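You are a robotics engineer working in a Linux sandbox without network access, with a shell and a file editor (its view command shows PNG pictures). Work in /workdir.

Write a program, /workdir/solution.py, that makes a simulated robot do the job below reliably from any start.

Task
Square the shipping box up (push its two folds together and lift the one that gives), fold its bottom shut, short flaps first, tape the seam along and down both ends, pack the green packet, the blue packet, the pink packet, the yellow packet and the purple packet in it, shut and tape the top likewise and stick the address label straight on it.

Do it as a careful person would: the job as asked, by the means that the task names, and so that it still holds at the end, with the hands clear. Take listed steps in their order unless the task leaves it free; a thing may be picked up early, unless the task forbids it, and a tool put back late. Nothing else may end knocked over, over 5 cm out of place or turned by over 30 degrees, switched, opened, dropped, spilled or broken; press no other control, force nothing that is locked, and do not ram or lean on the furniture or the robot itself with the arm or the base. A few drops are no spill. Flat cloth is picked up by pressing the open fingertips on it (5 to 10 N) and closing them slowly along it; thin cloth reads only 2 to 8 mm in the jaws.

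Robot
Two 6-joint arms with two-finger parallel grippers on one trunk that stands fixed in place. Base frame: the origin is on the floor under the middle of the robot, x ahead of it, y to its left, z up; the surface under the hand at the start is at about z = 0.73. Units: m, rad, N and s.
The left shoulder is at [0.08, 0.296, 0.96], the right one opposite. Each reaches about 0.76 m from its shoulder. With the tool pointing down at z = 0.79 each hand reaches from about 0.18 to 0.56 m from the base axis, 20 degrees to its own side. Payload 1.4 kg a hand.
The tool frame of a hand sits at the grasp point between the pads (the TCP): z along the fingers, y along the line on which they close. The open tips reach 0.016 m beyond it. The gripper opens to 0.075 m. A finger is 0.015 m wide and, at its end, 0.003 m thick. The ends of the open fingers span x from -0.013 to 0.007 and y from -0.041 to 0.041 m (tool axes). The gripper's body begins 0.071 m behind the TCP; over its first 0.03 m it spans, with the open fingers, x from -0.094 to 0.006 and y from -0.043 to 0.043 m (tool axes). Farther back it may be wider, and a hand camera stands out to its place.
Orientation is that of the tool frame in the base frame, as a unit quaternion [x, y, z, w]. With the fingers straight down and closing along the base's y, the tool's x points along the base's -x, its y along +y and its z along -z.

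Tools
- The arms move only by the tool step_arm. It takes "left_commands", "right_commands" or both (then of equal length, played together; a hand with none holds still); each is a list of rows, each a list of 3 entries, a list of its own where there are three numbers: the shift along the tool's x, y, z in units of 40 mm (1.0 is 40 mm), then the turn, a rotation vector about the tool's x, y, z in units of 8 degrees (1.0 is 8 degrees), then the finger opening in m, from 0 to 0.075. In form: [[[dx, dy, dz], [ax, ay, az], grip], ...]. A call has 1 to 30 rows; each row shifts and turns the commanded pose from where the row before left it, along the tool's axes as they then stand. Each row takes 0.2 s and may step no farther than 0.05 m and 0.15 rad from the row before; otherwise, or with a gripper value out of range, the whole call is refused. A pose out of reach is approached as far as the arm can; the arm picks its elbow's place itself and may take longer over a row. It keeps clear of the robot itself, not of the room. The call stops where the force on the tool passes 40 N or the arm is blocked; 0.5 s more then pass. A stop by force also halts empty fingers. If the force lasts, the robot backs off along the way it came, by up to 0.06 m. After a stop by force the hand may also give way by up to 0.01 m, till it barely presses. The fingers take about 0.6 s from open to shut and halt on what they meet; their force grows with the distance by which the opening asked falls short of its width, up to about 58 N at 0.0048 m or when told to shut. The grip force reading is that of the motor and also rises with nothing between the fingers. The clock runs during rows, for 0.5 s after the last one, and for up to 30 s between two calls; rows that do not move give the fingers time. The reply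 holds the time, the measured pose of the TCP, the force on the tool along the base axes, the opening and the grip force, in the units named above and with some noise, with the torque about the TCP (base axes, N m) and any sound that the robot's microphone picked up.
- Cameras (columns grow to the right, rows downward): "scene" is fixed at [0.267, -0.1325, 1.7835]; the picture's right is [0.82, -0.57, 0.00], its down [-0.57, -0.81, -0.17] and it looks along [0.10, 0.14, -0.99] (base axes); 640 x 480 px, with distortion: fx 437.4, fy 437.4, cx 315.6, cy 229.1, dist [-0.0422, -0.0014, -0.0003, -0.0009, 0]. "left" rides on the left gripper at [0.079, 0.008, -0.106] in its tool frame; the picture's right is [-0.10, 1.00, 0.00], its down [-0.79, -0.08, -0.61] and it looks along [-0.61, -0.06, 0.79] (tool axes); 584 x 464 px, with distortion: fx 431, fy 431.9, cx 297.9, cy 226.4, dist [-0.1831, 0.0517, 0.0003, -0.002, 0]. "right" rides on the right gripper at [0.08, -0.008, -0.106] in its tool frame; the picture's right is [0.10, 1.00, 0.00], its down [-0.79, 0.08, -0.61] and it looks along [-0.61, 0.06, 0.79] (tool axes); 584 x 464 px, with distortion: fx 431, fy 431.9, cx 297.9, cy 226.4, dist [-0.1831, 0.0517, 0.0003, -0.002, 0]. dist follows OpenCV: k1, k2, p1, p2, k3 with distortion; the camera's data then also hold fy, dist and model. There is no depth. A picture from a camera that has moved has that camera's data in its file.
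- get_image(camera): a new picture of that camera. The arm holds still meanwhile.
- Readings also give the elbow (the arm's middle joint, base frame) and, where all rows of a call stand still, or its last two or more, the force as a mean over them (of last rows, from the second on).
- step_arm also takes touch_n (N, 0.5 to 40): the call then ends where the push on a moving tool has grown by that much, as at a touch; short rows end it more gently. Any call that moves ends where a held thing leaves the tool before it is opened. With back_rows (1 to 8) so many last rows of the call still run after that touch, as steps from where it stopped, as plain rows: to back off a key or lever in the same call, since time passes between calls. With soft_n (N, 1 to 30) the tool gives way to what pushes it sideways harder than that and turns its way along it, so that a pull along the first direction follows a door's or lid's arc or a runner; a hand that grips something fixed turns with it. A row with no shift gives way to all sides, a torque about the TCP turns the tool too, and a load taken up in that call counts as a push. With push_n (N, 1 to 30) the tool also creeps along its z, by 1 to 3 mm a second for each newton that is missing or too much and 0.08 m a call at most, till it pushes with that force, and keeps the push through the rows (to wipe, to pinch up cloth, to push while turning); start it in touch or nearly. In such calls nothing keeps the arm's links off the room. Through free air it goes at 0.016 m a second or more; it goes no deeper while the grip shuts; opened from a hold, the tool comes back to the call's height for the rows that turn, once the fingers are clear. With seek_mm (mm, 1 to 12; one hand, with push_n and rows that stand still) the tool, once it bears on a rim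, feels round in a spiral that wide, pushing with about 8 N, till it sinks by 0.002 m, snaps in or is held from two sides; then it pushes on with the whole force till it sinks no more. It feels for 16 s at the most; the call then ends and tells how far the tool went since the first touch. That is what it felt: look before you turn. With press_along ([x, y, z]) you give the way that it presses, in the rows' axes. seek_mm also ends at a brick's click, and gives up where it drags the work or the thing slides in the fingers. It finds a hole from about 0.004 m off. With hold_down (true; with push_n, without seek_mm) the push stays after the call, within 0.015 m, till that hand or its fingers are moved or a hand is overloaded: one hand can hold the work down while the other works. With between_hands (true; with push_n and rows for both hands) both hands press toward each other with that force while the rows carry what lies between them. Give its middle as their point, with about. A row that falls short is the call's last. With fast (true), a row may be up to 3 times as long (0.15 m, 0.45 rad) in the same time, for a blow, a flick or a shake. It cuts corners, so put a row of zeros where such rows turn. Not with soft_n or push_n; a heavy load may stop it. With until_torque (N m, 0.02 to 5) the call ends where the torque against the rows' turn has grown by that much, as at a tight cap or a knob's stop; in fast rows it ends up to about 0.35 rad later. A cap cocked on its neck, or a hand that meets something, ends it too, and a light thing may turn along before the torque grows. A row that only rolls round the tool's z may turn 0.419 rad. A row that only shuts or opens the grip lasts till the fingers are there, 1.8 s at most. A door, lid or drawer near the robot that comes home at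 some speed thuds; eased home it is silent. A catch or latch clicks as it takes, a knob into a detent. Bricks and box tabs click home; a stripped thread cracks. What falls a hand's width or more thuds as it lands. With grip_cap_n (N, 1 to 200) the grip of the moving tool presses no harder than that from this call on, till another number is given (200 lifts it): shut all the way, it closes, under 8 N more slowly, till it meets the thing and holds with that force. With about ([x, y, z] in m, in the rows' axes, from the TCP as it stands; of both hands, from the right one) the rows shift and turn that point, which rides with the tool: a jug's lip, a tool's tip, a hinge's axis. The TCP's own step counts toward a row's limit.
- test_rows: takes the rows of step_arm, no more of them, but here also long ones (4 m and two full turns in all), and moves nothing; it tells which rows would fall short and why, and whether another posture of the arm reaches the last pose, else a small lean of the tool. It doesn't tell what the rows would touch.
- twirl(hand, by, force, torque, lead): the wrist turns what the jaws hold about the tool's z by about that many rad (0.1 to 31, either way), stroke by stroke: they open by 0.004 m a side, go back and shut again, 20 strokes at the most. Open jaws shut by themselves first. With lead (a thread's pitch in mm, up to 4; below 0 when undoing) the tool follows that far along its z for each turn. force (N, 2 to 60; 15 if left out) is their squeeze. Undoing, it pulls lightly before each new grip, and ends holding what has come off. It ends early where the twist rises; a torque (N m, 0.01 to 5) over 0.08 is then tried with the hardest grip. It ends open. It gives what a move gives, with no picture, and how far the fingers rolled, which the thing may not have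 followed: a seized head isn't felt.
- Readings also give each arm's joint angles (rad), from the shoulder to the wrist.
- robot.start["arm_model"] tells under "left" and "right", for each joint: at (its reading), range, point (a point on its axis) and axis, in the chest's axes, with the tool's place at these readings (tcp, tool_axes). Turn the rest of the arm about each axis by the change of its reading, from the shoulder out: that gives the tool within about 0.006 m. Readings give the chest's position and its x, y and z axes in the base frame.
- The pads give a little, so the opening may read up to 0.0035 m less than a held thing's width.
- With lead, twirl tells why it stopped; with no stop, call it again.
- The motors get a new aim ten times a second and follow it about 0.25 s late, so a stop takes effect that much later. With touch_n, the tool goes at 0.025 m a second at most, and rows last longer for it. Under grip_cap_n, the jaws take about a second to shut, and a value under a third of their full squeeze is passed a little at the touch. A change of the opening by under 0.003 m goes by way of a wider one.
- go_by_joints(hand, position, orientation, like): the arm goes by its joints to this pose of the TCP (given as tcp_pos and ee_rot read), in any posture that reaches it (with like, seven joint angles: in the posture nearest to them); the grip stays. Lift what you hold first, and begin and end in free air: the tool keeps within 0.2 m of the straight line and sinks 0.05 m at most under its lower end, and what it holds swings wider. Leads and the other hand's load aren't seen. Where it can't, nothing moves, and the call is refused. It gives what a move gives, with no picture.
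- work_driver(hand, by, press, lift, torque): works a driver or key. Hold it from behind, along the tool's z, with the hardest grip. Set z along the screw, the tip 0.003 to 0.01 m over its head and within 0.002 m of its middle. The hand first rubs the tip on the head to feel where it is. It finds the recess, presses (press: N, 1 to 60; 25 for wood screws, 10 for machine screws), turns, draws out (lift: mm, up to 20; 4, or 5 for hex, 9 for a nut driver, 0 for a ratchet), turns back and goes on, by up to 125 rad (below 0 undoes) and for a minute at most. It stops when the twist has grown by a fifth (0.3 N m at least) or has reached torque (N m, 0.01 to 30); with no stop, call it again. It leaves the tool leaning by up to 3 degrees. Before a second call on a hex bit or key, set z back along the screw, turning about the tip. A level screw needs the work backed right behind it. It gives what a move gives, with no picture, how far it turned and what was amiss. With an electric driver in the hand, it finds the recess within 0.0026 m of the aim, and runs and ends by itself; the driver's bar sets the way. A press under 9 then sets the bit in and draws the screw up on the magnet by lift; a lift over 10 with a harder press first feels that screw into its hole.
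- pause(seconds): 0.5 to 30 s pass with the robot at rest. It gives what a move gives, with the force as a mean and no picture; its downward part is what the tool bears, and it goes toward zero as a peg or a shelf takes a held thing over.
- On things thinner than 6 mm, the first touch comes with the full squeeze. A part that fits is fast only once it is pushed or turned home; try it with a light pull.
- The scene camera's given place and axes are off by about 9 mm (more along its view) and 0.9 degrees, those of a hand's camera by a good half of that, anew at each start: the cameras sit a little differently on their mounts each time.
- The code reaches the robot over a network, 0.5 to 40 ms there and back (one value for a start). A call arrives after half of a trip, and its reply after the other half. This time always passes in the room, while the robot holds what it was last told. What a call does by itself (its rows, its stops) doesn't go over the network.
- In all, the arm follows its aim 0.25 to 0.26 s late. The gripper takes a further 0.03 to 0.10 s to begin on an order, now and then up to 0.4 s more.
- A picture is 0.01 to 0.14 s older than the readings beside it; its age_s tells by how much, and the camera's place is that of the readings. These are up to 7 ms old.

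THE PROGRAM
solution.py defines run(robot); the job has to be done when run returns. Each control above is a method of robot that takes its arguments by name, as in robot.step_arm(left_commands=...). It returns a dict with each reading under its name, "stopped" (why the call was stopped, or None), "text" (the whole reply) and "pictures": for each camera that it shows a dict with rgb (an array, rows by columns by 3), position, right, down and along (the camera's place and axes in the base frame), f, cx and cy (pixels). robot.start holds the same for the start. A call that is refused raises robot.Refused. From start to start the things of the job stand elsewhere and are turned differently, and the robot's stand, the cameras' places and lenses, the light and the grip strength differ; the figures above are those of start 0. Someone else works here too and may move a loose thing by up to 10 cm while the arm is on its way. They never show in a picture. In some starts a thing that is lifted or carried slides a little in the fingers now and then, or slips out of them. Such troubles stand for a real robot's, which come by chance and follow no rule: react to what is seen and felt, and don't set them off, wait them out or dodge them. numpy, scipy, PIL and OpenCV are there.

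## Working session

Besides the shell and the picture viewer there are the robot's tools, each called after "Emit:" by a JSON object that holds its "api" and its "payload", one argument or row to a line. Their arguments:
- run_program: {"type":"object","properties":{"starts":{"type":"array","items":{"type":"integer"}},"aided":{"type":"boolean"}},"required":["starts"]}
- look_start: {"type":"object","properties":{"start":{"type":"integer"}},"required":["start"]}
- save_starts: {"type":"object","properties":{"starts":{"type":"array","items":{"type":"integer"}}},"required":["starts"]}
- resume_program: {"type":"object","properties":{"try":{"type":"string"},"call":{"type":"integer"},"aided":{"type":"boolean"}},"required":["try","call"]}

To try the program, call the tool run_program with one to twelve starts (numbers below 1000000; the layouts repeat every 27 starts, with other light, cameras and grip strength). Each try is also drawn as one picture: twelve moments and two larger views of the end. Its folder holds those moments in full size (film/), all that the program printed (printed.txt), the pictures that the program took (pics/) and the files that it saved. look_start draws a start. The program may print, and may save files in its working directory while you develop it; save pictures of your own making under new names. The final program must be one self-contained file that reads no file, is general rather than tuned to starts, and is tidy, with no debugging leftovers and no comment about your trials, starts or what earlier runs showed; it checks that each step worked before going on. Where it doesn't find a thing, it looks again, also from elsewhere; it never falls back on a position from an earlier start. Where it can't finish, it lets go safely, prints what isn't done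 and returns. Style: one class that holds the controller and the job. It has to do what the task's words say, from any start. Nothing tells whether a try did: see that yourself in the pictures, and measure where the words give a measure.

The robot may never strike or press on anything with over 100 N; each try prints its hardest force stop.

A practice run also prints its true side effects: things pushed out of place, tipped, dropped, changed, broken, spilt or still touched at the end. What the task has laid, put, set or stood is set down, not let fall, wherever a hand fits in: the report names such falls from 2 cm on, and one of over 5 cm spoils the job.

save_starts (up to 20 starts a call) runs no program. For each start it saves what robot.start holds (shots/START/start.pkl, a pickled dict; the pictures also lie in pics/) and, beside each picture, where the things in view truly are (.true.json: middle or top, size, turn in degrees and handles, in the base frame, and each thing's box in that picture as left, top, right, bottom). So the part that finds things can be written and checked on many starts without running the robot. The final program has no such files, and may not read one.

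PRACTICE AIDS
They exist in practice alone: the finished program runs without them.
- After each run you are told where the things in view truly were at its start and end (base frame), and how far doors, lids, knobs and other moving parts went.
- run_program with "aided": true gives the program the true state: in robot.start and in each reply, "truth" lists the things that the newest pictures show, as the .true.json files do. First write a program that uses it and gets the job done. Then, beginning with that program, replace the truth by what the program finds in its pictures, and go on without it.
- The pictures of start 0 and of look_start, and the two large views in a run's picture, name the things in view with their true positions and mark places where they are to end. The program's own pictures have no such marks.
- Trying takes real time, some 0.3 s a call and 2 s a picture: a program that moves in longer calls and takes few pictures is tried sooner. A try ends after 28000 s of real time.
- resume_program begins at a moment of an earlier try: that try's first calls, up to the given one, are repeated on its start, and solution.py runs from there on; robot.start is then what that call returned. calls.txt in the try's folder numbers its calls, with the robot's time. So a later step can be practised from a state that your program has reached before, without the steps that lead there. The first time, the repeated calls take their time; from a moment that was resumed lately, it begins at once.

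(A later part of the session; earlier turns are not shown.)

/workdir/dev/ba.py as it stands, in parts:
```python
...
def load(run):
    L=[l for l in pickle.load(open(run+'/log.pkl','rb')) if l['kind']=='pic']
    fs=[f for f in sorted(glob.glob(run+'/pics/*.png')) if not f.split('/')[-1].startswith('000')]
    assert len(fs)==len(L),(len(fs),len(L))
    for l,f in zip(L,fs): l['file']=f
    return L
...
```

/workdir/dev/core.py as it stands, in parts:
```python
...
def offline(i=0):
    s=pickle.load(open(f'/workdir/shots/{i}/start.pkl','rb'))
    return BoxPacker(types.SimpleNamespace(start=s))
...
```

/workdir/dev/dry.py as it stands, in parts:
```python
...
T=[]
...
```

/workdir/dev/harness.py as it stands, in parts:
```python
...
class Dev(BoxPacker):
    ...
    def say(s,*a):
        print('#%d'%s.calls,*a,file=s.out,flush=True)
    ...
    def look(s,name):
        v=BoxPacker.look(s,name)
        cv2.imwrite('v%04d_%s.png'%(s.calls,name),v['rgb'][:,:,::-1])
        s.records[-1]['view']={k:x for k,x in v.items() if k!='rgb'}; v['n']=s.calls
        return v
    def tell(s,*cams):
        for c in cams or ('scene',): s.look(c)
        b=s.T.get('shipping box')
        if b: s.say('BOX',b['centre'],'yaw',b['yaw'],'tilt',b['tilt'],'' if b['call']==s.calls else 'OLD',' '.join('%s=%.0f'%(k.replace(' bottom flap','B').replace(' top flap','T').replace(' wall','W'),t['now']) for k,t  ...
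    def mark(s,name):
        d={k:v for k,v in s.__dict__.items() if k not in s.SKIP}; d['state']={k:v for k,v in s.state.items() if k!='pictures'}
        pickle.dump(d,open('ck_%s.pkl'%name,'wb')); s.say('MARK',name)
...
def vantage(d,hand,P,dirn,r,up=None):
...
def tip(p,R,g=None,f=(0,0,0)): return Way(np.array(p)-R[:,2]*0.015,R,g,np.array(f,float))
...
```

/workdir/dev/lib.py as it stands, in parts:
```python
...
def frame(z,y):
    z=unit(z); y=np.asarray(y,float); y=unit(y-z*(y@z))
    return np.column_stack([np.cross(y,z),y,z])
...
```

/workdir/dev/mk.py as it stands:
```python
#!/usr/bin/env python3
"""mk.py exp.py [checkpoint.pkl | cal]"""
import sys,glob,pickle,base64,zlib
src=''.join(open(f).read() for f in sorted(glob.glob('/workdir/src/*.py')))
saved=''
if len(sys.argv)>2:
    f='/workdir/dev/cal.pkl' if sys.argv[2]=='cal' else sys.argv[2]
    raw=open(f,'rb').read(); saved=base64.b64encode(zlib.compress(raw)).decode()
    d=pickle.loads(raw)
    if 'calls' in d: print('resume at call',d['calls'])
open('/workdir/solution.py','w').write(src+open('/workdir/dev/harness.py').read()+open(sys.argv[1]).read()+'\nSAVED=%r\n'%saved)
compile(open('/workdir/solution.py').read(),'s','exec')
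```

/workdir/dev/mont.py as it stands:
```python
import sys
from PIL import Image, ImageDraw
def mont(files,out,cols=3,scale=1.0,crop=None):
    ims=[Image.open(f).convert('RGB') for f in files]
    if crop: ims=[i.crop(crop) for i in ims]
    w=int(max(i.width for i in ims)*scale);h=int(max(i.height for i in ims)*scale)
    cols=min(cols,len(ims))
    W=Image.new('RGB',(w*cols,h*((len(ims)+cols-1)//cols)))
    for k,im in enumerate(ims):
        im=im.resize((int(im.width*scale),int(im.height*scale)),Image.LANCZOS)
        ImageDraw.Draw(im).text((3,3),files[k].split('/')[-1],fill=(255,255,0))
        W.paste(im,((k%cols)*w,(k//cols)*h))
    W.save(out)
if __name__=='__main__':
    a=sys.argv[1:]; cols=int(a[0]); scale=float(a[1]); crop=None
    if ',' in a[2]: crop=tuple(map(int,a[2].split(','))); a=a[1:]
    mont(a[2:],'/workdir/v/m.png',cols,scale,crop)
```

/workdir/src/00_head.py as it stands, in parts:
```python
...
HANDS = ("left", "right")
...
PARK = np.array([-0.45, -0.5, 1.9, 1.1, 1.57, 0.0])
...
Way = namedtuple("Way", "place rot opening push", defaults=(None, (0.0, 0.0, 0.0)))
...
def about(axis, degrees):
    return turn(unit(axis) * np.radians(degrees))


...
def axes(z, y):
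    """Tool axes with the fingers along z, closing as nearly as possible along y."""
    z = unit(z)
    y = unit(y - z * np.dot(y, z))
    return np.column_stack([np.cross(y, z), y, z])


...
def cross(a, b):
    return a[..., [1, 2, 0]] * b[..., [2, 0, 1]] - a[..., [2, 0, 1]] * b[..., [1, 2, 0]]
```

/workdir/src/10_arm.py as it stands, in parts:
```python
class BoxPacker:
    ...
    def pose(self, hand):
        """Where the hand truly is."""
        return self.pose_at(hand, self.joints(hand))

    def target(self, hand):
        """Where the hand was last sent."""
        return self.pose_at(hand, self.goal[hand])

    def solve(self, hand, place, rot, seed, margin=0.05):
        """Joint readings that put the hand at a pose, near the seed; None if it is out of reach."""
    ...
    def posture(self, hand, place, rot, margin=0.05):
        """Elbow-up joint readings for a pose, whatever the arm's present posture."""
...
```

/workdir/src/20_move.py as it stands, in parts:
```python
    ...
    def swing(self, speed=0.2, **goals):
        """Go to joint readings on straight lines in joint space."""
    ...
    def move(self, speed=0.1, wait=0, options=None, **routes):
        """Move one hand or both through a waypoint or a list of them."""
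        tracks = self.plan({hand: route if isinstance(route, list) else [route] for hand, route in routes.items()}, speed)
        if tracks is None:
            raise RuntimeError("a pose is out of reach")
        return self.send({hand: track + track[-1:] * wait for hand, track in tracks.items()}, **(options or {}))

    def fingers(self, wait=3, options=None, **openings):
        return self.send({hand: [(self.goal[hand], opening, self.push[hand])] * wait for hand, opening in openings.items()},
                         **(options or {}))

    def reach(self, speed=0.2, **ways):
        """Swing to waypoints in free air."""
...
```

View /workdir/runs/019_start9/film.png

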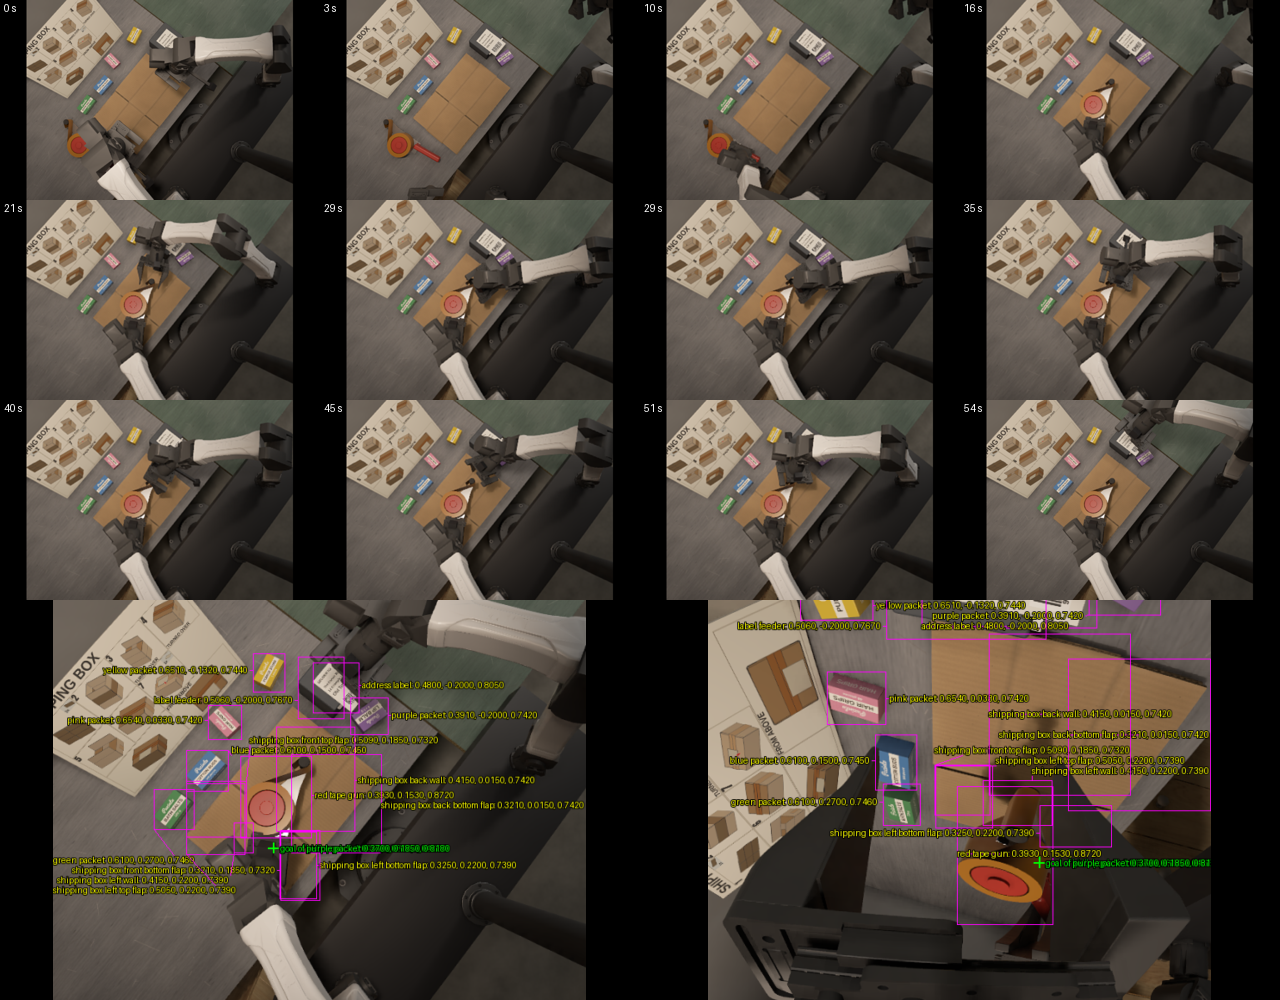

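```bash
cd /workdir; cat > dev/t_tape.py <<'E'
exec(open('/workdir/dev/core.py').read())
b=offline(9)
for h in HANDS: print(h,b.chain[h]['range'].round(2).tolist(),b.chain[h]['point'].round(3).tolist())
def tool(lean_x,lean_y,y=Y,frame=np.eye(3)):
    return frame@axes([np.tan(np.radians(lean_x)),np.tan(np.radians(lean_y)),-1],np.array(y,float))
ROLLER=np.array([0.139,-0.051,0])
def gun_axes(t,a):
    a=np.radians(a); u=-Z*np.cos(a)+t*np.sin(a); v=-Z*np.sin(a)-t*np.cos(a); return np.column_stack([u,v,np.cross(u,v)])
def margin(h,p,R):
    q=b.posture(h,p,R,0.02)
    if q is None: return -1
    lo,hi=b.chain[h]['range'].T
    return min((q-lo).min(),(hi-q).min())
import itertools
for name,h,Rg in (('n30','left',tool(30,0)),('n45','left',tool(45,0)),('n15','left',tool(15,0)),('r0','left',tool(0,0,-Y)),('r30','left',tool(30,0,-Y))):
    tg=np.array([-0.062,-0.0175,-0.019])-Rg[:,2]*0.015
    for top in (0.917,0.835):
        res=[]
        for phi in range(-180,180,20):
            t=about(Z,phi)@X; best=(-1,)
            for cx in (0.28,0.34,0.4,0.46):
                for cy in (-0.1,-0.03,0.04,0.11,0.18,0.25):
                    c=np.array([cx,cy,top]); m=9
                    for s,z,a in ((0.132,0.012,-45),(-0.132,0.012,-5),(-0.132,-0.055,0),(0.132,-0.06,-50),(0.14,-0.07,-25)):
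                        G=gun_axes(t,a); m=min(m,margin(h,c+t*s+Z*z+G@(tg-ROLLER),G@Rg))
                        if m<=best[0] or m<0: break
                    if m>best[0]: best=(round(m,2),cx,cy)
            if best[0]>0: res.append((phi,)+tuple(map(float,best)))
        print(name,top,res,flush=True)
E
time python3 dev/t_tape.py
```

```text
left [[-2.58, 3.02], [-1.54, 2.06], [0.03, 3.05], [-1.54, 1.54], [0.03, 3.11], [-2.06, 2.06]] [[0.06, 0.3, 0.919], [0.08, 0.296, 0.96], [0.104, 0.292, 1.223], [0.35, 0.249, 1.26], [0.389, 0.242, 1.186], [0.351, 0.249, 1.151]]
right [[-2.58, 3.02], [-1.54, 2.06], [0.03, 3.05], [-1.54, 1.54], [0.03, 3.11], [-2.06, 2.06]] [[0.06, -0.3, 0.919], [0.076, -0.288, 0.96], [0.167, -0.22, 1.198], [0.369, -0.07, 1.187], [0.401, -0.046, 1.113], [0.37, -0.07, 1.078]]
n30 0.917 []
n30 0.835 []
n45 0.917 []
n45 0.835 []
n15 0.917 []
n15 0.835 []
r0 0.917 [(0, 0.4, 0.28, -0.1), (20, 0.63, 0.28, -0.1), (40, 0.82, 0.46, -0.1), (60, 0.66, 0.46, 0.11), (80, 0.6, 0.46, 0.25), (100, 0.44, 0.46, 0.25), (120, 0.1, 0.46, 0.25)]
r0 0.835 [(0, 0.32, 0.28, -0.1), (20, 0.44, 0.4, -0.1), (40, 0.58, 0.46, -0.1), (60, 0.41, 0.46, 0.11), (80, 0.31, 0.46, 0.25), (100, 0.03, 0.46, 0.25)]
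r30 0.917 [(40, 0.52, 0.28, -0.1), (60, 0.59, 0.46, -0.03), (80, 0.58, 0.4, 0.04), (100, 0.6, 0.46, 0.18), (120, 0.42, 0.4, 0.25)]
r30 0.835 [(20, 0.37, 0.28, -0.1), (40, 0.52, 0.28, -0.1), (60, 0.73, 0.34, -0.1), (80, 0.68, 0.46, 0.04), (100, 0.6, 0.46, 0.18), (120, 0.38, 0.46, 0.25), (140, 0.1, 0.4, 0.25)]
real	0m29.632s
user	0m29.193s
sys	0m0.087s
```

```bash
cd /workdir; cat > dev/t_tape2.py <<'E'
exec(open('/workdir/dev/t_tape.py').read().split('import itertools')[0])
rng=np.random.default_rng(0)
def anyq(h,p,R):
    q=b.posture(h,p,R,0.02)
    lo,hi=b.chain[h]['range'].T
    for i in range(12):
        if q is not None: break
        q=b.solve(h,p,R,rng.uniform([-1.5,-1,0.3,-1.4,0.2,-2],[1.5,1.5,2.8,1.4,2.9,2]),0.02)
    return q
Rg=tool(30,0); tg=np.array([-0.062,-0.0175,-0.019])-Rg[:,2]*0.015
for top in (0.835,0.917):
  for phi,cx,cy in ((0,0.35,0.1),(-30,0.35,0.1),(-30,0.4,0.0),(-60,0.35,0.1),(180,0.4,0.3),(-150,0.4,0.3)):
    t=about(Z,phi)@X; c=np.array([cx,cy,top]); print(top,phi,cx,cy)
    for s,z,a in ((-0.132,-0.055,0),(-0.132,0.012,-5),(0.132,0.012,-45),(0.132,-0.06,-50),(0.14,-0.07,-25)):
        G=gun_axes(t,a); p=c+t*s+Z*z+G@(tg-ROLLER); q=anyq('left',p,G@Rg); print('   ',p.round(2),None if q is None else q.round(2))
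E
time python3 dev/t_tape2.py
```

```text
left [[-2.58, 3.02], [-1.54, 2.06], [0.03, 3.05], [-1.54, 1.54], [0.03, 3.11], [-2.06, 2.06]] [[0.06, 0.3, 0.919], [0.08, 0.296, 0.96], [0.104, 0.292, 1.223], [0.35, 0.249, 1.26], [0.389, 0.242, 1.186], [0.351, 0.249, 1.151]]
right [[-2.58, 3.02], [-1.54, 2.06], [0.03, 3.05], [-1.54, 1.54], [0.03, 3.11], [-2.06, 2.06]] [[0.06, -0.3, 0.919], [0.076, -0.288, 0.96], [0.167, -0.22, 1.198], [0.369, -0.07, 1.187], [0.401, -0.046, 1.113], [0.37, -0.07, 1.078]]
0.835 0 0.35 0.1
    [0.18 0.09 0.99] None
    [0.2  0.09 1.06] None
    [0.61 0.09 1.02] None
    [0.62 0.09 0.93] None
    [0.55 0.09 0.97] None
0.835 -30 0.35 0.1
    [0.2  0.18 0.99] None
    [0.22 0.17 1.06] None
    [ 0.57 -0.03  1.02] None
    [ 0.58 -0.04  0.93] None
    [ 0.52 -0.    0.97] None
0.835 -30 0.4 0.0
    [0.25 0.08 0.99] [0.28 0.26 2.   1.27 0.57 1.1 ]
    [0.27 0.07 1.06] None
    [ 0.62 -0.13  1.02] None
    [ 0.63 -0.14  0.93] None
    [ 0.57 -0.1   0.97] None
0.835 -60 0.35 0.1
    [0.26 0.24 0.99] None
    [0.27 0.22 1.06] None
    [ 0.47 -0.12  1.02] None
    [ 0.48 -0.14  0.93] None
    [ 0.44 -0.07  0.97] None
0.835 180 0.4 0.3
    [0.57 0.31 0.99] None
    [0.55 0.31 1.06] None
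    [0.14 0.31 1.02] None
    [0.13 0.31 0.93] [1.35 0.32 2.52 1.47 2.17 0.71]
    [0.2  0.31 0.97] None
0.835 -150 0.4 0.3
    [0.54 0.39 0.99] None
    [0.52 0.38 1.06] None
    [0.18 0.18 1.02] None
    [0.16 0.17 0.93] None
    [0.23 0.21 0.97] None
0.917 0 0.35 0.1
    [0.18 0.09 1.07] None
    [0.2  0.09 1.14] None
    [0.61 0.09 1.1 ] None
    [0.62 0.09 1.02] None
    [0.55 0.09 1.05] None
0.917 -30 0.35 0.1
    [0.2  0.18 1.07] None
    [0.22 0.17 1.14] None
    [ 0.57 -0.03  1.1 ] None
    [ 0.58 -0.04  1.02] None
    [ 0.52 -0.    1.05] None
0.917 -30 0.4 0.0
    [0.25 0.08 1.07] None
    [0.27 0.07 1.14] None
    [ 0.62 -0.13  1.1 ] None
    [ 0.63 -0.14  1.02] None
    [ 0.57 -0.1   1.05] None
0.917 -60 0.35 0.1
    [0.26 0.24 1.07] None
    [0.27 0.22 1.14] None
    [ 0.47 -0.12  1.1 ] None
    [ 0.48 -0.14  1.02] None
    [ 0.44 -0.07  1.05] None
0.917 180 0.4 0.3
    [0.57 0.31 1.07] None
    [0.55 0.31 1.14] None
    [0.14 0.31 1.1 ] None
    [0.13 0.31 1.02] None
    [0.2  0.31 1.05] None
0.917 -150 0.4 0.3
    [0.54 0.39 1.07] None
    [0.52 0.38 1.14] None
    [0.18 0.18 1.1 ] None
    [0.16 0.17 1.02] None
    [0.23 0.21 1.05] None
real	0m5.151s
user	0m5.235s
sys	0m0.062s
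```

```bash
cd /workdir
cat >> dev/harness.py <<'E'
ROLLER=np.array([0.139,-0.051,0]); GUN_COM=np.array([-0.01,-0.005,0]); GUN_MASS=0.47
def gun_axes(t,a):
    a=np.radians(a); u=-Z*np.cos(a)+t*np.sin(a); v=-Z*np.sin(a)-t*np.cos(a); return np.column_stack([u,v,np.cross(u,v)])
def gun_truth(d):
    g=d.T.get('red tape gun') or dict(centre=[0.474,0.409,0.759],yaw=10)
    return np.array(g['centre']),about(Z,g['yaw'])
def take_gun(d,c,G,Rg,u=-0.055):
    tg=np.array([u,-0.0175,-0.019]); R=G@Rg; p=c+G@tg
    d.reach(left=tip(p+Z*0.08,R,0.05)); d.move(0.06,left=tip(p,R)); d.fingers(5,left=0.0)
    P,Rt=d.pose('left'); d.held=(G.T@(P-c),G.T@Rt); d.held[0][1]=-0.0175
    d.load['left']=(GUN_MASS,d.held[1].T@(GUN_COM-d.held[0]))
def gun_way(d,c,G,at=np.zeros(3),f=np.zeros(3)):
    """the gun's point `at` goes to c and pushes with f"""
    arm=G@(at-d.held[0]); f=np.array(f,float)
    return Way(c-arm,G@d.held[1],None,np.r_[f,np.cross(arm,f)])
def gun_pose(d):
    P,R=d.pose('left'); G=R@d.held[1].T; return P-G@d.held[0],G
def lay_gun(d,c,G):
    d.move(0.1,left=gun_way(d,c+Z*0.02,G)); d.move(0.02,left=gun_way(d,c-Z*0.002,G))
    d.load['left']=None; d.fingers(2,left=0.0); d.fingers(4,left=0.05)
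    p,R=d.target('left'); d.move(0.08,left=Way(p+Z*0.08,R))
E
cat > dev/e7.py <<'E'
def main(d):
    d.swing(left=PARK,right=PARK); d.tell()
    c,G=np.array([0.474,0.409,0.759]),about(Z,10)
    take_gun(d,c,G,tool(20,0)); d.move(0.05,left=gun_way(d,c+Z*0.06,G))
    c2=np.array([0.42,0.40,0.759]); G2=about(Z,110)
    d.move(0.1,left=gun_way(d,c2+Z*0.06+Y*0.08,G2)); lay_gun(d,c2+Y*0.08,G2); d.tell('left'); d.say(d.T.get('red tape gun'))
    c,G=(c2+Y*0.08,G2) if DRY else gun_truth(d)
    take_gun(d,c,G,tool(10,0,-Y)); d.move(0.05,left=gun_way(d,c+Z*0.12,G)); d.tell('left'); d.say(d.T.get('red tape gun'),gun_pose(d))
    t=about(Z,70)@X; S=np.array([0.38,0.05,0.7375])
    W=lambda s,z,a,f=0,pull=0:gun_way(d,S+t*s+Z*(z+0.012),gun_axes(t,a),ROLLER,-Z*f+t*pull)
    d.move(0.1,left=gun_way(d,np.array([0.38,0.42,0.97]),G))
    d.reach(0.15,left=W(0.1,0.12,-20)); d.move(left=W(0,0.03,-20))
    v=vantage(d,'right',S+t*0.05+Z*0.03,np.array([-0.15,1,-0.7]),0.27); d.reach(right=v); d.tell('right','scene'); d.say(d.T.get('red tape gun'),gun_pose(d))
    d.mark('ready')
    d.move(0.02,left=[W(0,0,-20),W(0,0,-20,5)]); d.tell('right')
    for s in (0.02,0.05,0.1):
        d.move(0.03,left=W(s,0,-20,5)); d.tell('right'); c,G=gun_pose(d); d.say('roller',c+G@ROLLER-S-t*s)
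    d.move(0.03,left=[W(0.1,0,-20,0),W(0.13,0.03,-20,0)]); d.tell('right','scene')
    d.move(0.03,left=[W(0.15,0.06,-20,0)]); d.tell('right','scene')
E
python3 dev/mk.py dev/e7.py cal && python3 dev/dry.py 9
```

```text
dry: 63 s, 39 calls
```

Emit:
{"api": "run_program", "payload": {
  "starts": [9],
  "aided": true
}}

```text
start 9: the program ran to its end; ended at 67 s after 39 calls; force stops 0; side effects: tape gun is still touched; picture: runs/020_start9/film.png
truly, at the start (base frame, m): shipping box middle [0.415, 0.185, 0.732], turned -90.0 degrees; green packet middle [0.61, 0.27, 0.746], turned -87.0 degrees; shipping box inside top [0.37, 0.185, 0.818], turned -90.0 degrees; blue packet middle [0.61, 0.15, 0.745], turned -92.0 degrees; pink packet middle [0.654, 0.033, 0.742], turned -7.0 degrees; yellow packet middle [0.651, -0.132, 0.744], turned -78.0 degrees; purple packet middle [0.391, -0.2, 0.742], turned 75.0 degrees; address label middle [0.48, -0.2, 0.805], turned -90.0 degrees; shipping box back bottom flap middle [0.321, 0.015, 0.742], turned to 0.0 degrees (shut 90.0, open 0.0); shipping box back wall middle [0.415, 0.015, 0.742], turned to 178.0 degrees (shut 90.0, open 0.0); shipping box left bottom flap middle [0.325, 0.22, 0.739], turned to 0.0 degrees (shut 90.0, open 0.0); shipping box back top flap middle [0.509, 0.015, 0.742], turned to 0.0 degrees (shut 90.0, open 0.0); label feeder middle [0.506, -0.2, 0.767], turned -90.0 degrees; shipping box front bottom flap middle [0.321, 0.185, 0.732], turned to 0.0 degrees (shut 90.0, open 0.0); shipping box left wall middle [0.415, 0.22, 0.739], turned to 2.0 degrees (shut 90.0, open 0.0); shipping box left top flap middle [0.505, 0.22, 0.739], turned to 0.0 degrees (shut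 90.0, open 0.0)
truly, at the end (base frame, m): shipping box middle [0.415, 0.185, 0.732], turned -90.0 degrees; green packet middle [0.61, 0.27, 0.746], turned -87.0 degrees; shipping box inside top [0.37, 0.185, 0.818], turned -90.0 degrees; blue packet middle [0.61, 0.15, 0.745], turned -92.0 degrees; pink packet middle [0.654, 0.033, 0.742], turned -7.0 degrees; yellow packet middle [0.651, -0.132, 0.744], turned -78.0 degrees; purple packet middle [0.391, -0.2, 0.742], turned 75.0 degrees; address label middle [0.48, -0.2, 0.805], turned -90.0 degrees; red tape gun middle [0.432, 0.194, 0.965], turned -115.0 degrees; shipping box back wall middle [0.415, 0.015, 0.742], turned to 178.0 degrees (shut 90.0, open 0.0); shipping box back top flap middle [0.509, 0.015, 0.742], turned to 0.0 degrees (shut 90.0, open 0.0); shipping box back bottom flap middle [0.321, 0.015, 0.742], turned to 0.0 degrees (shut 90.0, open 0.0); label feeder middle [0.506, -0.2, 0.767], turned -90.0 degrees; shipping box front top flap middle [0.509, 0.185, 0.732], turned to 0.0 degrees (shut 90.0, open 0.0); shipping box front bottom flap middle [0.321, 0.185, 0.732], turned to 0.1 degrees (shut 90.0, open 0.0); shipping box left wall middle [0.415, 0.22, 0.739], turned to 2.0 degrees (shut 90.0, open 0.0)
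truly, parts that move: shipping box back bottom flap turns from 90 (shut) to 0 (open) degrees: 0 at the start, 0 to 0 on the way, 0 at the end; shipping box back wall turns from 90 (shut) to 0 (open) degrees: 178 at the start, 178 to 178 on the way, 178 at the end; shipping box left bottom flap turns from 90 (shut) to 0 (open) degrees: 0 at the start, 0 to 0 on the way, 0 at the end; shipping box back top flap turns from 90 (shut) to 0 (open) degrees: 0 at the start, 0 to 0 on the way, 0 at the end; shipping box front bottom flap turns from 90 (shut) to 0 (open) degrees: 0 at the start, 0 to 0.1 on the way, 0.1 at the end; shipping box left wall turns from 90 (shut) to 0 (open) degrees: 2 at the start, 2 to 2 on the way, 2 at the end; shipping box left top flap turns from 90 (shut) to 0 (open) degrees: 0 at the start, 0 to 0 on the way, 0 at the end; shipping box front top flap turns from 90 (shut) to 0 (open) degrees: 0 at the start, 0 to 0 on the way, 0 at the end
```

```bash
cd /workdir; R=runs/020_start9; grep -v BOX $R/log.txt | cut -c1-260 | tail -32; python3 dev/mont.py 3 0.8 $(ls $R/v*right.png | head -7) $(ls $R/v*scene.png | tail -2)
```

```text
#8 16.6 |l [0.461 0.424 0.772] e[ 2.4 -1.7  0.1] 0.9d F[-0.5  0.6 -0.7] g21.4/60  
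#9 18.3 |l [0.46  0.425 0.753] e[ 2.2 -0.9  3.3] 0.8d F[-0.2  0.6 -2.1] g21.4/60  
#10 19.2 |l [0.46  0.426 0.752] e[ 1.3 -0.2  1.4] 0.5d F[-0.1  0.3 -1.4] g21.4/60  
#11 21.6 |l [0.46  0.425 0.753] e[ 1.6 -1.4  2.2] 0.5d F[-0.1  0.5 -2. ] g49.8/0  
#12 23.1 |l [0.46  0.426 0.829] e[ 1.7  0.  -1.8] 0.4d F[0.  0.1 1.5] g49.8/0  
#13 {'name': 'red tape gun', 'centre': [0.425, 0.479, 0.759], 'size': [0.307, 0.125, 0.058], 'yaw': 110.0, 'tilt': 0, 'foot_top_z': [0.73, 0.788], 'handles': [[0.473, 0.397, 0.759]], 'call': 13}
#14 29.7 |l [0.443 0.432 0.837] e[-0.7  0.3  0.4] 0.5d F[ 0.4 -0.2  0.4] g49.8/0  
#15 31.2 |l [0.461 0.43  0.835] e[-0.2 -0.7  1. ] 0.3d F[ 0.3  0.2 -0.3] g49.8/0  
#16 33.1 |l [0.459 0.429 0.754] e[-1.9 -1.4 -0.8] 0.8d F[ 0.3  0.3 -0.3] g49.8/0  
#17 34.8 |l [0.459 0.429 0.753] e[-2.  -1.4 -1.9] 0.6d F[0.  0.1 0.1] g21.6/60  
#18 37.8 |l [0.463 0.43  0.871] e[ 1.7 -0.5 -1.5] 0.3d F[-0.1 -0.4  1.1] g21.6/59  
#19 {'name': 'red tape gun', 'centre': [0.429, 0.479, 0.876], 'size': [0.307, 0.125, 0.058], 'yaw': 109.0, 'tilt': 0, 'foot_top_z': [0.846, 0.906], 'handles': [[0.476, 0.397, 0.876]], 'call': 19} (array([0.4269, 0.4786, 0.8773]), array([[-0.3387, -0.9409, -0.0
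       [ 0.9409, -0.3387,  0.0034],
       [-0.0036, -0.    ,  1.    ]]))
#20 39.6 |l [0.418 0.369 0.962] e[ 1.9 -2.6 -1.7] 0.3d F[0.1 0.2 0.4] g21.6/60  
#21 45.1 |l [0.433 0.175 1.07 ] e[ 1.1 -0.5  4.1] 1.1d F[-0.9  0.2 -0.3] g21.6/60  
#22 47.1 |l [0.399 0.083 0.975] e[ 0.9  1.  -1. ] 0.3d F[-2.   1.   0.1] g21.6/60  
#23 53.0 |r [ 0.438 -0.025  0.86 ] e[ 24.7 -17.   23.2] 4.3d F[ 0.1  3.7 -3.8] g74.8/0  
#25 {'name': 'red tape gun', 'centre': [0.379, 0.073, 0.905], 'size': [0.307, 0.125, 0.058], 'yaw': -121.0, 'tilt': 87, 'foot_top_z': [0.739, 1.071], 'handles': [[0.397, 0.109, 0.991]], 'call': 25} (array([0.3792, 0.0694, 0.9041]), array([[-0.1272, -0.2805, -0
       [-0.2328, -0.924 ,  0.3035],
       [-0.9642,  0.2601,  0.0522]]))
#25 MARK ready
#26 56.2 |l [0.405 0.096 0.952] e[ 7.1 14.8  6.1] 5.4d F[ 6.  -6.7 -8.4] g21.7/59  
#28 57.6 |l [0.409 0.106 0.952] e[3.9 5.2 6. ] 3.4d F[ 1.5 -1.9 -6.7] g21.7/60  
#29 roller [0.0134 0.0119 0.0164]
#30 59.2 |l [0.415 0.128 0.952] e[ 0.1 -1.   5.2] 1.7d F[ 1.2 -0.1 -6.1] g21.7/60  
#31 roller [0.0051 0.0001 0.0167]
#32 61.6 |l [0.434 0.173 0.951] e[ 2.  -2.8  4.7] 1.4d F[-0.8  1.4 -5.7] g21.7/60  
#33 roller [ 0.0054 -0.005   0.0168]
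#34 64.6 |l [0.445 0.203 0.982] e[ 2.8 -0.7  5.6] 1.2d F[-1.7  0.9 -0.3] g21.7/60  
#37 66.6 |l [0.452 0.223 1.012] e[2.7 0.8 6. ] 1.5d F[-1.5  0.4 -0.5] g21.7/60  
#39 MARK end
```

View /workdir/v/m.png

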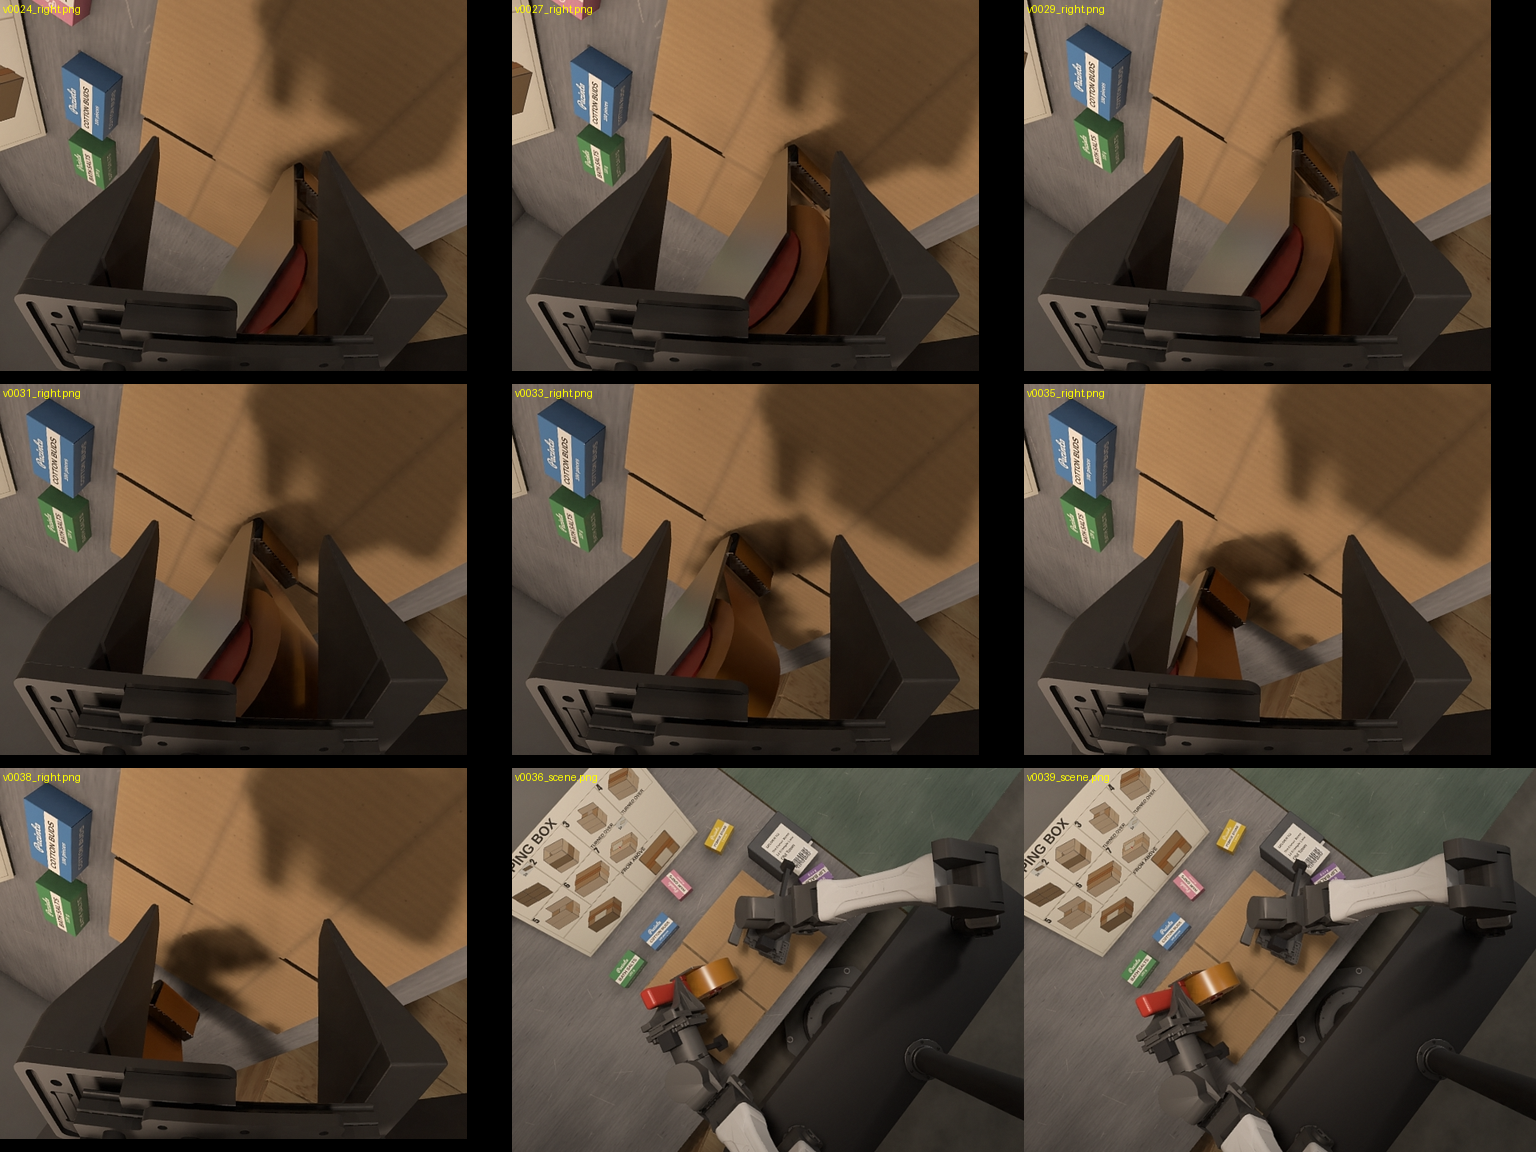

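```bash
cd /workdir; R=runs/020_start9; python3 dev/mont.py 2 3.0 200,130,440,350 $R/v0029_right.png $R/v0031_right.png $R/v0033_right.png $R/v0035_right.png; python3 - <<'E'
import pickle
rec=pickle.load(open('/workdir/runs/020_start9/rec.pkl','rb'))
for r in rec:
    if r['n'] in (28,): print(r['reply']['text']); print([t for t in r['reply']['truth'] if 'tape' in t['name']])
E
```

```text
clock: 57.6
left_tcp_pos: [0.4078, 0.1041, 0.9604]
left_ee_rot: [0.026, 0.74, -0.229, 0.631]
left_ft_force: [1.1, -0.8, 0.9]
left_moment: [0.37, -0.05, -0.23]
left_finger_gap: 0.0217
left_finger_force: 59.8
left_joint angles: [0.543, -0.045, 0.0, 2.761, -1.045, 1.728, 0.33]
left_elbow: [0.0672, 0.2932, 1.2229]
right_tcp_pos: [0.4297, -0.0101, 0.8561]
right_ee_rot: [0.798, -0.558, -0.005, -0.23]
right_ft_force: [-0.1, -6.3, 6.5]
right_moment: [0.18, 0.32, 0.21]
right_finger_gap: 0.0749
right_finger_force: 0.1
right_joint angles: [0.707, 0.513, 0.0, 1.735, 0.442, 1.449, -1.185]
right_elbow: [0.176, -0.2037, 1.1907]
left joints allow a turn about the tool's z of: [2.443, -1.571]
chest position: [-0.0001, -0.0001, 0.96]
chest axes: [[1.0, 0.0, 0.0001], [0.0, 1.0, 0.0], [-0.0001, 0.0, 1.0]]
[{'name': 'red tape gun', 'centre': [0.391, 0.078, 0.905], 'size': [0.307, 0.125, 0.058], 'yaw': -112.0, 'tilt': 90, 'foot_top_z': [0.74, 1.07], 'handles': [[0.408, 0.118, 0.99]]}]
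```

View /workdir/v/m.png

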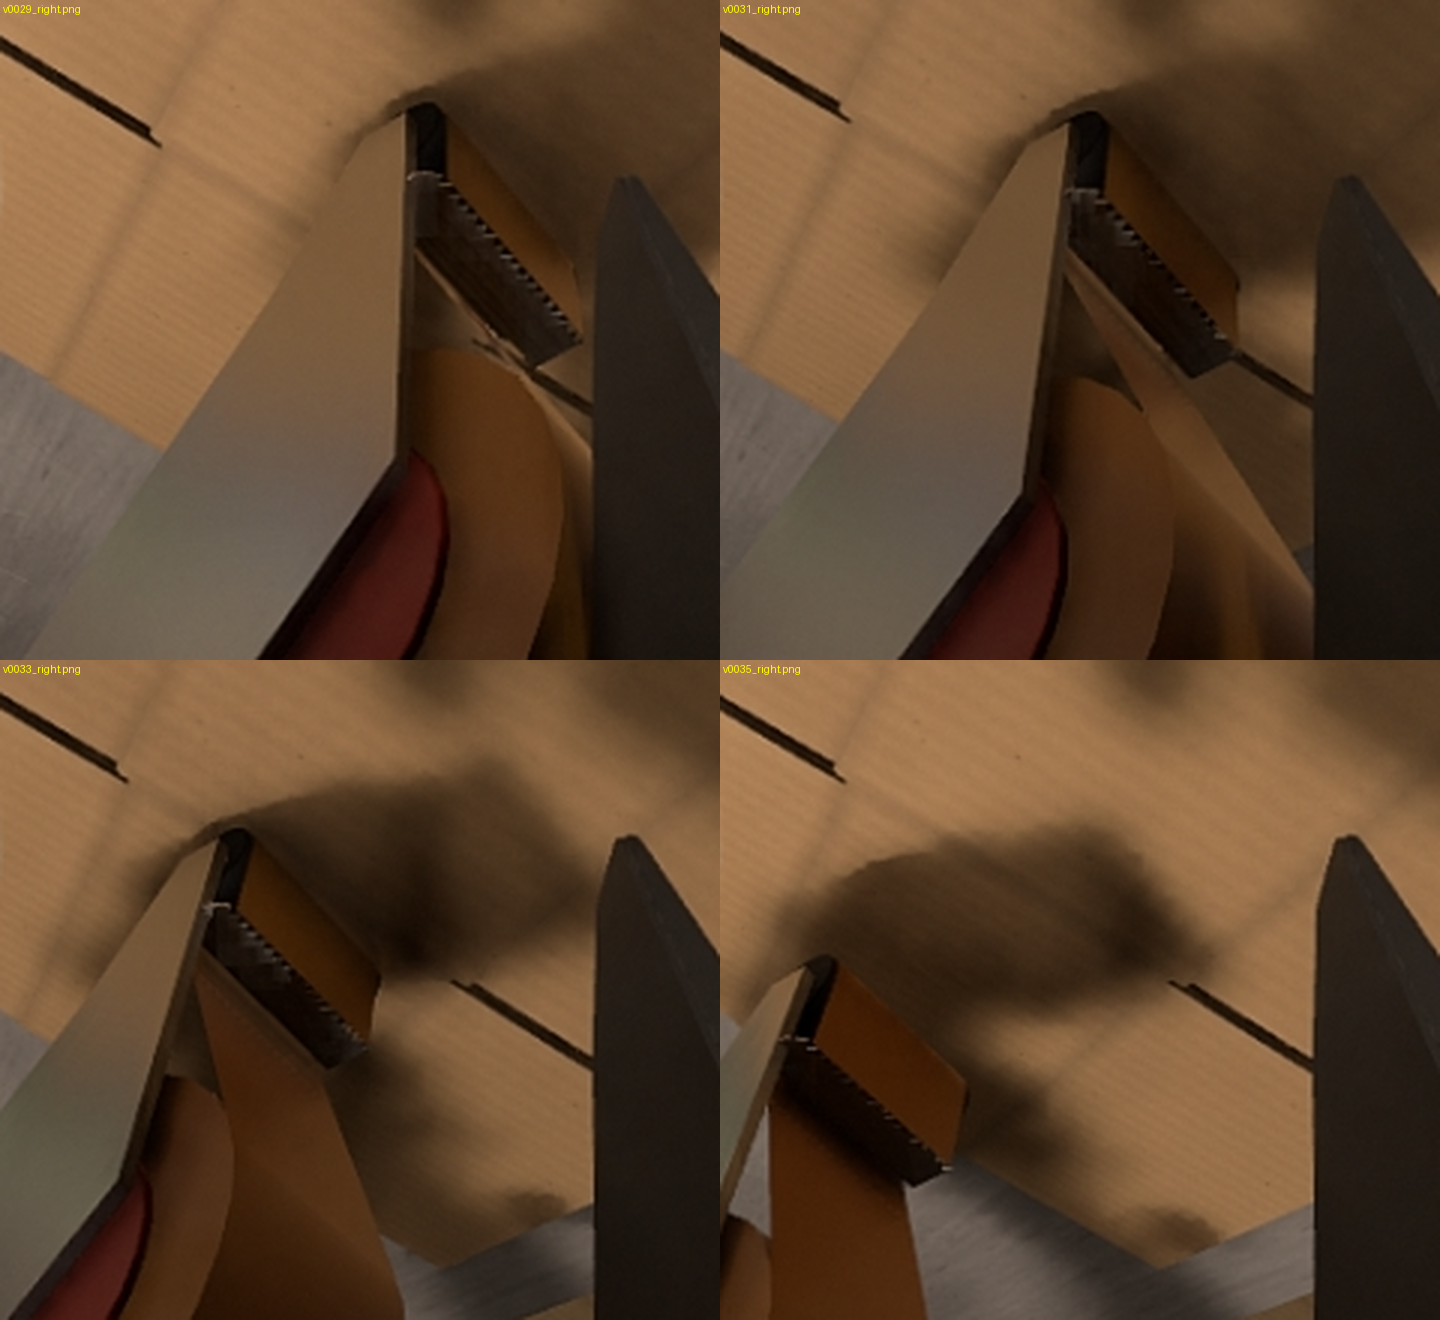

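```bash
cd /workdir; cat > dev/e8.py <<'E'
def main(d):
    t=about(Z,70)@X; S=np.array([0.38,0.05,0.742])
    W=lambda s,z,a,f=0,pull=0:gun_way(d,S+t*s+Z*(z+0.012),gun_axes(t,a),ROLLER,-Z*f+t*pull)
    p,R=d.target('right'); d.move(right=Way(p-Y*0.07+Z*0.01,R))
    d.move(left=W(0.03,0.03,-20)); d.tell('right'); d.say(d.T.get('red tape gun'),gun_pose(d))
    for a in (-45,-10,15,40):
        d.move(left=W(0.05,0.02,a))
        d.move(0.02,wait=8,left=[W(0.05,0,a),W(0.05,0,a,12)]); d.look('right'); c,G=gun_pose(d); d.say(a,'roller',c+G@ROLLER-S,G[:,2])
        d.move(0.02,left=W(0.1,0,a,12)); d.look('right');  c,G=gun_pose(d); d.say(a,'roller',c+G@ROLLER-S,G[:,2])
        d.move(0.04,left=[W(0.1,0,a,0),W(0.1,0.02,a,0)]); d.look('right')
E
python3 dev/mk.py dev/e8.py runs/020_start9/ck_ready.pkl; sed -n 24,27p runs/020_start9/calls.txt | cut -c1-100
```

```text
resume at call 25
24 53.0 s get_image
25 53.0 s get_image
26 56.2 s step_arm
27 56.2 s get_image
```

Emit:
{"api": "resume_program", "payload": {
  "try": "runs/020_start9",
  "call": 25,
  "aided": true
}}

```text
start 9: the program ran to its end; ended at 108 s after 31 calls; force stops 0; side effects: tape gun is still touched; picture: runs/021_start9/film.png
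truly, at the start (base frame, m): shipping box middle [0.415, 0.185, 0.732], turned -90.0 degrees; green packet middle [0.61, 0.27, 0.746], turned -87.0 degrees; shipping box inside top [0.37, 0.185, 0.818], turned -90.0 degrees; blue packet middle [0.61, 0.15, 0.745], turned -92.0 degrees; pink packet middle [0.654, 0.033, 0.742], turned -7.0 degrees; yellow packet middle [0.651, -0.132, 0.744], turned -78.0 degrees; purple packet middle [0.391, -0.2, 0.742], turned 75.0 degrees; address label middle [0.48, -0.2, 0.805], turned -90.0 degrees; shipping box back bottom flap middle [0.321, 0.015, 0.742], turned to 0.0 degrees (shut 90.0, open 0.0); shipping box back wall middle [0.415, 0.015, 0.742], turned to 178.0 degrees (shut 90.0, open 0.0); shipping box left bottom flap middle [0.325, 0.22, 0.739], turned to 0.0 degrees (shut 90.0, open 0.0); shipping box back top flap middle [0.509, 0.015, 0.742], turned to 0.0 degrees (shut 90.0, open 0.0); label feeder middle [0.506, -0.2, 0.767], turned -90.0 degrees; shipping box front bottom flap middle [0.321, 0.185, 0.732], turned to 0.0 degrees (shut 90.0, open 0.0); shipping box left wall middle [0.415, 0.22, 0.739], turned to 2.0 degrees (shut 90.0, open 0.0); shipping box left top flap middle [0.505, 0.22, 0.739], turned to 0.0 degrees (shut 90.0, open 0.0)
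truly, at the end (base frame, m): shipping box middle [0.415, 0.185, 0.732], turned -90.0 degrees; green packet middle [0.61, 0.27, 0.746], turned -87.0 degrees; shipping box inside top [0.37, 0.185, 0.818], turned -90.0 degrees; blue packet middle [0.61, 0.15, 0.745], turned -92.0 degrees; pink packet middle [0.654, 0.033, 0.742], turned -7.0 degrees; yellow packet middle [0.651, -0.132, 0.744], turned -78.0 degrees; purple packet middle [0.391, -0.2, 0.742], turned 75.0 degrees; address label middle [0.48, -0.2, 0.805], turned -90.0 degrees; red tape gun middle [0.377, 0.026, 0.856], turned 70.0 degrees; shipping box right wall middle [0.415, -0.02, 0.735], turned to 2.0 degrees (shut 90.0, open 0.0); shipping box right bottom flap middle [0.325, -0.02, 0.735], turned to -0.0 degrees (shut 90.0, open 0.0); shipping box back wall middle [0.415, 0.015, 0.742], turned to 178.0 degrees (shut 90.0, open 0.0); label feeder middle [0.506, -0.2, 0.767], turned -90.0 degrees; shipping box right top flap middle [0.505, -0.02, 0.735], turned to -0.0 degrees (shut 90.0, open 0.0); shipping box back bottom flap middle [0.321, 0.015, 0.742], turned to 0.0 degrees (shut 90.0, open 0.0); shipping box back top flap middle [0.509, 0.015, 0.742], turned to 0.0 degrees (shut 90.0, open 0.0)
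truly, parts that move: shipping box back bottom flap turns from 90 (shut) to 0 (open) degrees: 0 at the start, 0 to 0 on the way, 0 at the end; shipping box back wall turns from 90 (shut) to 0 (open) degrees: 178 at the start, 178 to 178 on the way, 178 at the end; shipping box left bottom flap turns from 90 (shut) to 0 (open) degrees: 0 at the start, 0 to 0 on the way, 0 at the end; shipping box back top flap turns from 90 (shut) to 0 (open) degrees: 0 at the start, 0 to 0 on the way, 0 at the end; shipping box front bottom flap turns from 90 (shut) to 0 (open) degrees: 0 at the start, 0 to 0.1 on the way, 0.1 at the end; shipping box left wall turns from 90 (shut) to 0 (open) degrees: 2 at the start, 2 to 2 on the way, 2 at the end; shipping box left top flap turns from 90 (shut) to 0 (open) degrees: 0 at the start, 0 to 0 on the way, 0 at the end; shipping box front top flap turns from 90 (shut) to 0 (open) degrees: 0 at the start, 0 to 0 on the way, 0 at the end
```

```bash
cd /workdir; R=runs/021_start9; grep -v BOX $R/log.txt | cut -c1-200 | tail -32; python3 dev/mont.py 4 1.0 100,80,480,380 $(ls $R/v*right.png | tail -12)
```

```text
#26 53.8 |r [ 0.415 -0.079  0.847] e[ 1.4 -1.  -0.2] 0.4d F[-0.7 -0.1  0.8] g75.1/0  
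#27 54.7 |l [0.409 0.112 0.983] e[0.7 2.1 2.5] 0.9d F[ 0.5 -0.5 -1. ] g21.8/60  
#28 {'name': 'red tape gun', 'centre': [0.392, 0.079, 0.936], 'size': [0.307, 0.125, 0.058], 'yaw': -107.0, 'tilt': 91, 'foot_top_z': [0.77, 1.103], 'handles': [[0.408, 0.125, 1.018]], 'call': 28} (ar
       [-0.3267, -0.8827,  0.3379],
       [-0.9395,  0.3422, -0.0144]]))
#29 56.5 |l [0.445 0.205 0.94 ] e[2.1 1.5 2.5] 1.1d F[-0.5 -0.2  0.3] g21.8/60  
#30 61.9 |l [0.443 0.206 0.917] e[0.5 2.4 0.1] 0.8d F[  4.3  -0.3 -12.5] g21.8/60  
#31 -45 roller [0.02   0.05   0.0111] [-0.9414  0.3373 -0.009 ]
#32 65.0 |l [0.456 0.244 0.913] e[-3.6 -6.3 -4.1] 2.2d F[  3.7   2.6 -10.8] g21.8/60  
#33 -45 roller [0.0242 0.0874 0.01  ] [-0.9285  0.371   0.0131]
#34 68.0 |l [0.462 0.251 0.941] e[2.7 0.1 4.3] 1.5d F[-0.3  0.2 -0.4] g21.8/60  
#36 70.4 |l [0.406 0.097 0.978] e[2.4 1.2 3.8] 1.1d F[-4.   1.8  0.3] g21.8/60  
#37 75.5 |l [0.403 0.096 0.952] e[-0.2  0.3 -1.8] 0.2d F[ -1.8   1.1 -11.2] g21.8/59  
#38 -10 roller [0.0169 0.048  0.0103] [-0.9391  0.3435  0.0012]
#39 78.7 |l [0.415 0.138 0.952] e[-5.4 -4.9 -2.3] 2.2d F[  2.3   0.7 -12. ] g21.8/60  
#40 -10 roller [0.0248 0.0844 0.0099] [-0.9321  0.3621  0.0098]
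#41 81.7 |l [0.422 0.142 0.979] e[ 1.7 -0.8  4.7] 1.2d F[ 0.4  0.3 -0.7] g21.8/60  
#43 83.8 |l [0.376 0.016 0.958] e[ 1.8 -0.4  2.6] 0.3d F[-2.7  1.1  1.1] g21.8/60  
#44 89.0 |l [0.374 0.015 0.936] e[-0.6 -1.3  0.2] 0.7d F[  3.   -3.3 -11. ] g21.8/60  
#45 15 roller [0.017  0.0437 0.0114] [-0.9379  0.347  -0.0043]
#46 92.1 |l [0.389 0.056 0.939] e[-2.5 -7.9  3.6] 3.3d F[  3.4  -1.7 -11.7] g21.8/60  
#47 15 roller [0.0339 0.0761 0.0118] [-0.9297  0.3678 -0.0187]
#48 95.1 |l [0.393 0.063 0.959] e[ 2.  -1.   3.4] 1.1d F[-3.9  1.8  0.2] g21.8/60  
#50 97.1 |l [ 0.367 -0.014  0.921] e[16.  34.8 17.8] 12.1d F[-3.7 -7.2 -4.8] g21.8/60  
#51 102.2 |l [ 0.366 -0.023  0.91 ] e[14.9 25.5 26.2] 16.0d F[  1.8 -11.8 -16.9] g21.8/60  
#52 40 roller [0.0158 0.0522 0.0144] [-0.9825  0.1484 -0.1122]
#53 105.4 |l [ 0.373 -0.011  0.91 ] e[ 5.5 -9.8 26.2] 11.8d F[  2.2  -4.3 -13.3] g21.8/60  
#54 40 roller [0.0446 0.0562 0.014 ] [-0.941   0.32   -0.1099]
#55 108.4 |l [0.373 0.004 0.913] e[5.6 5.  9.6] 3.9d F[-2.3 -0.5 -2.9] g21.8/60  
#56 MARK end
```

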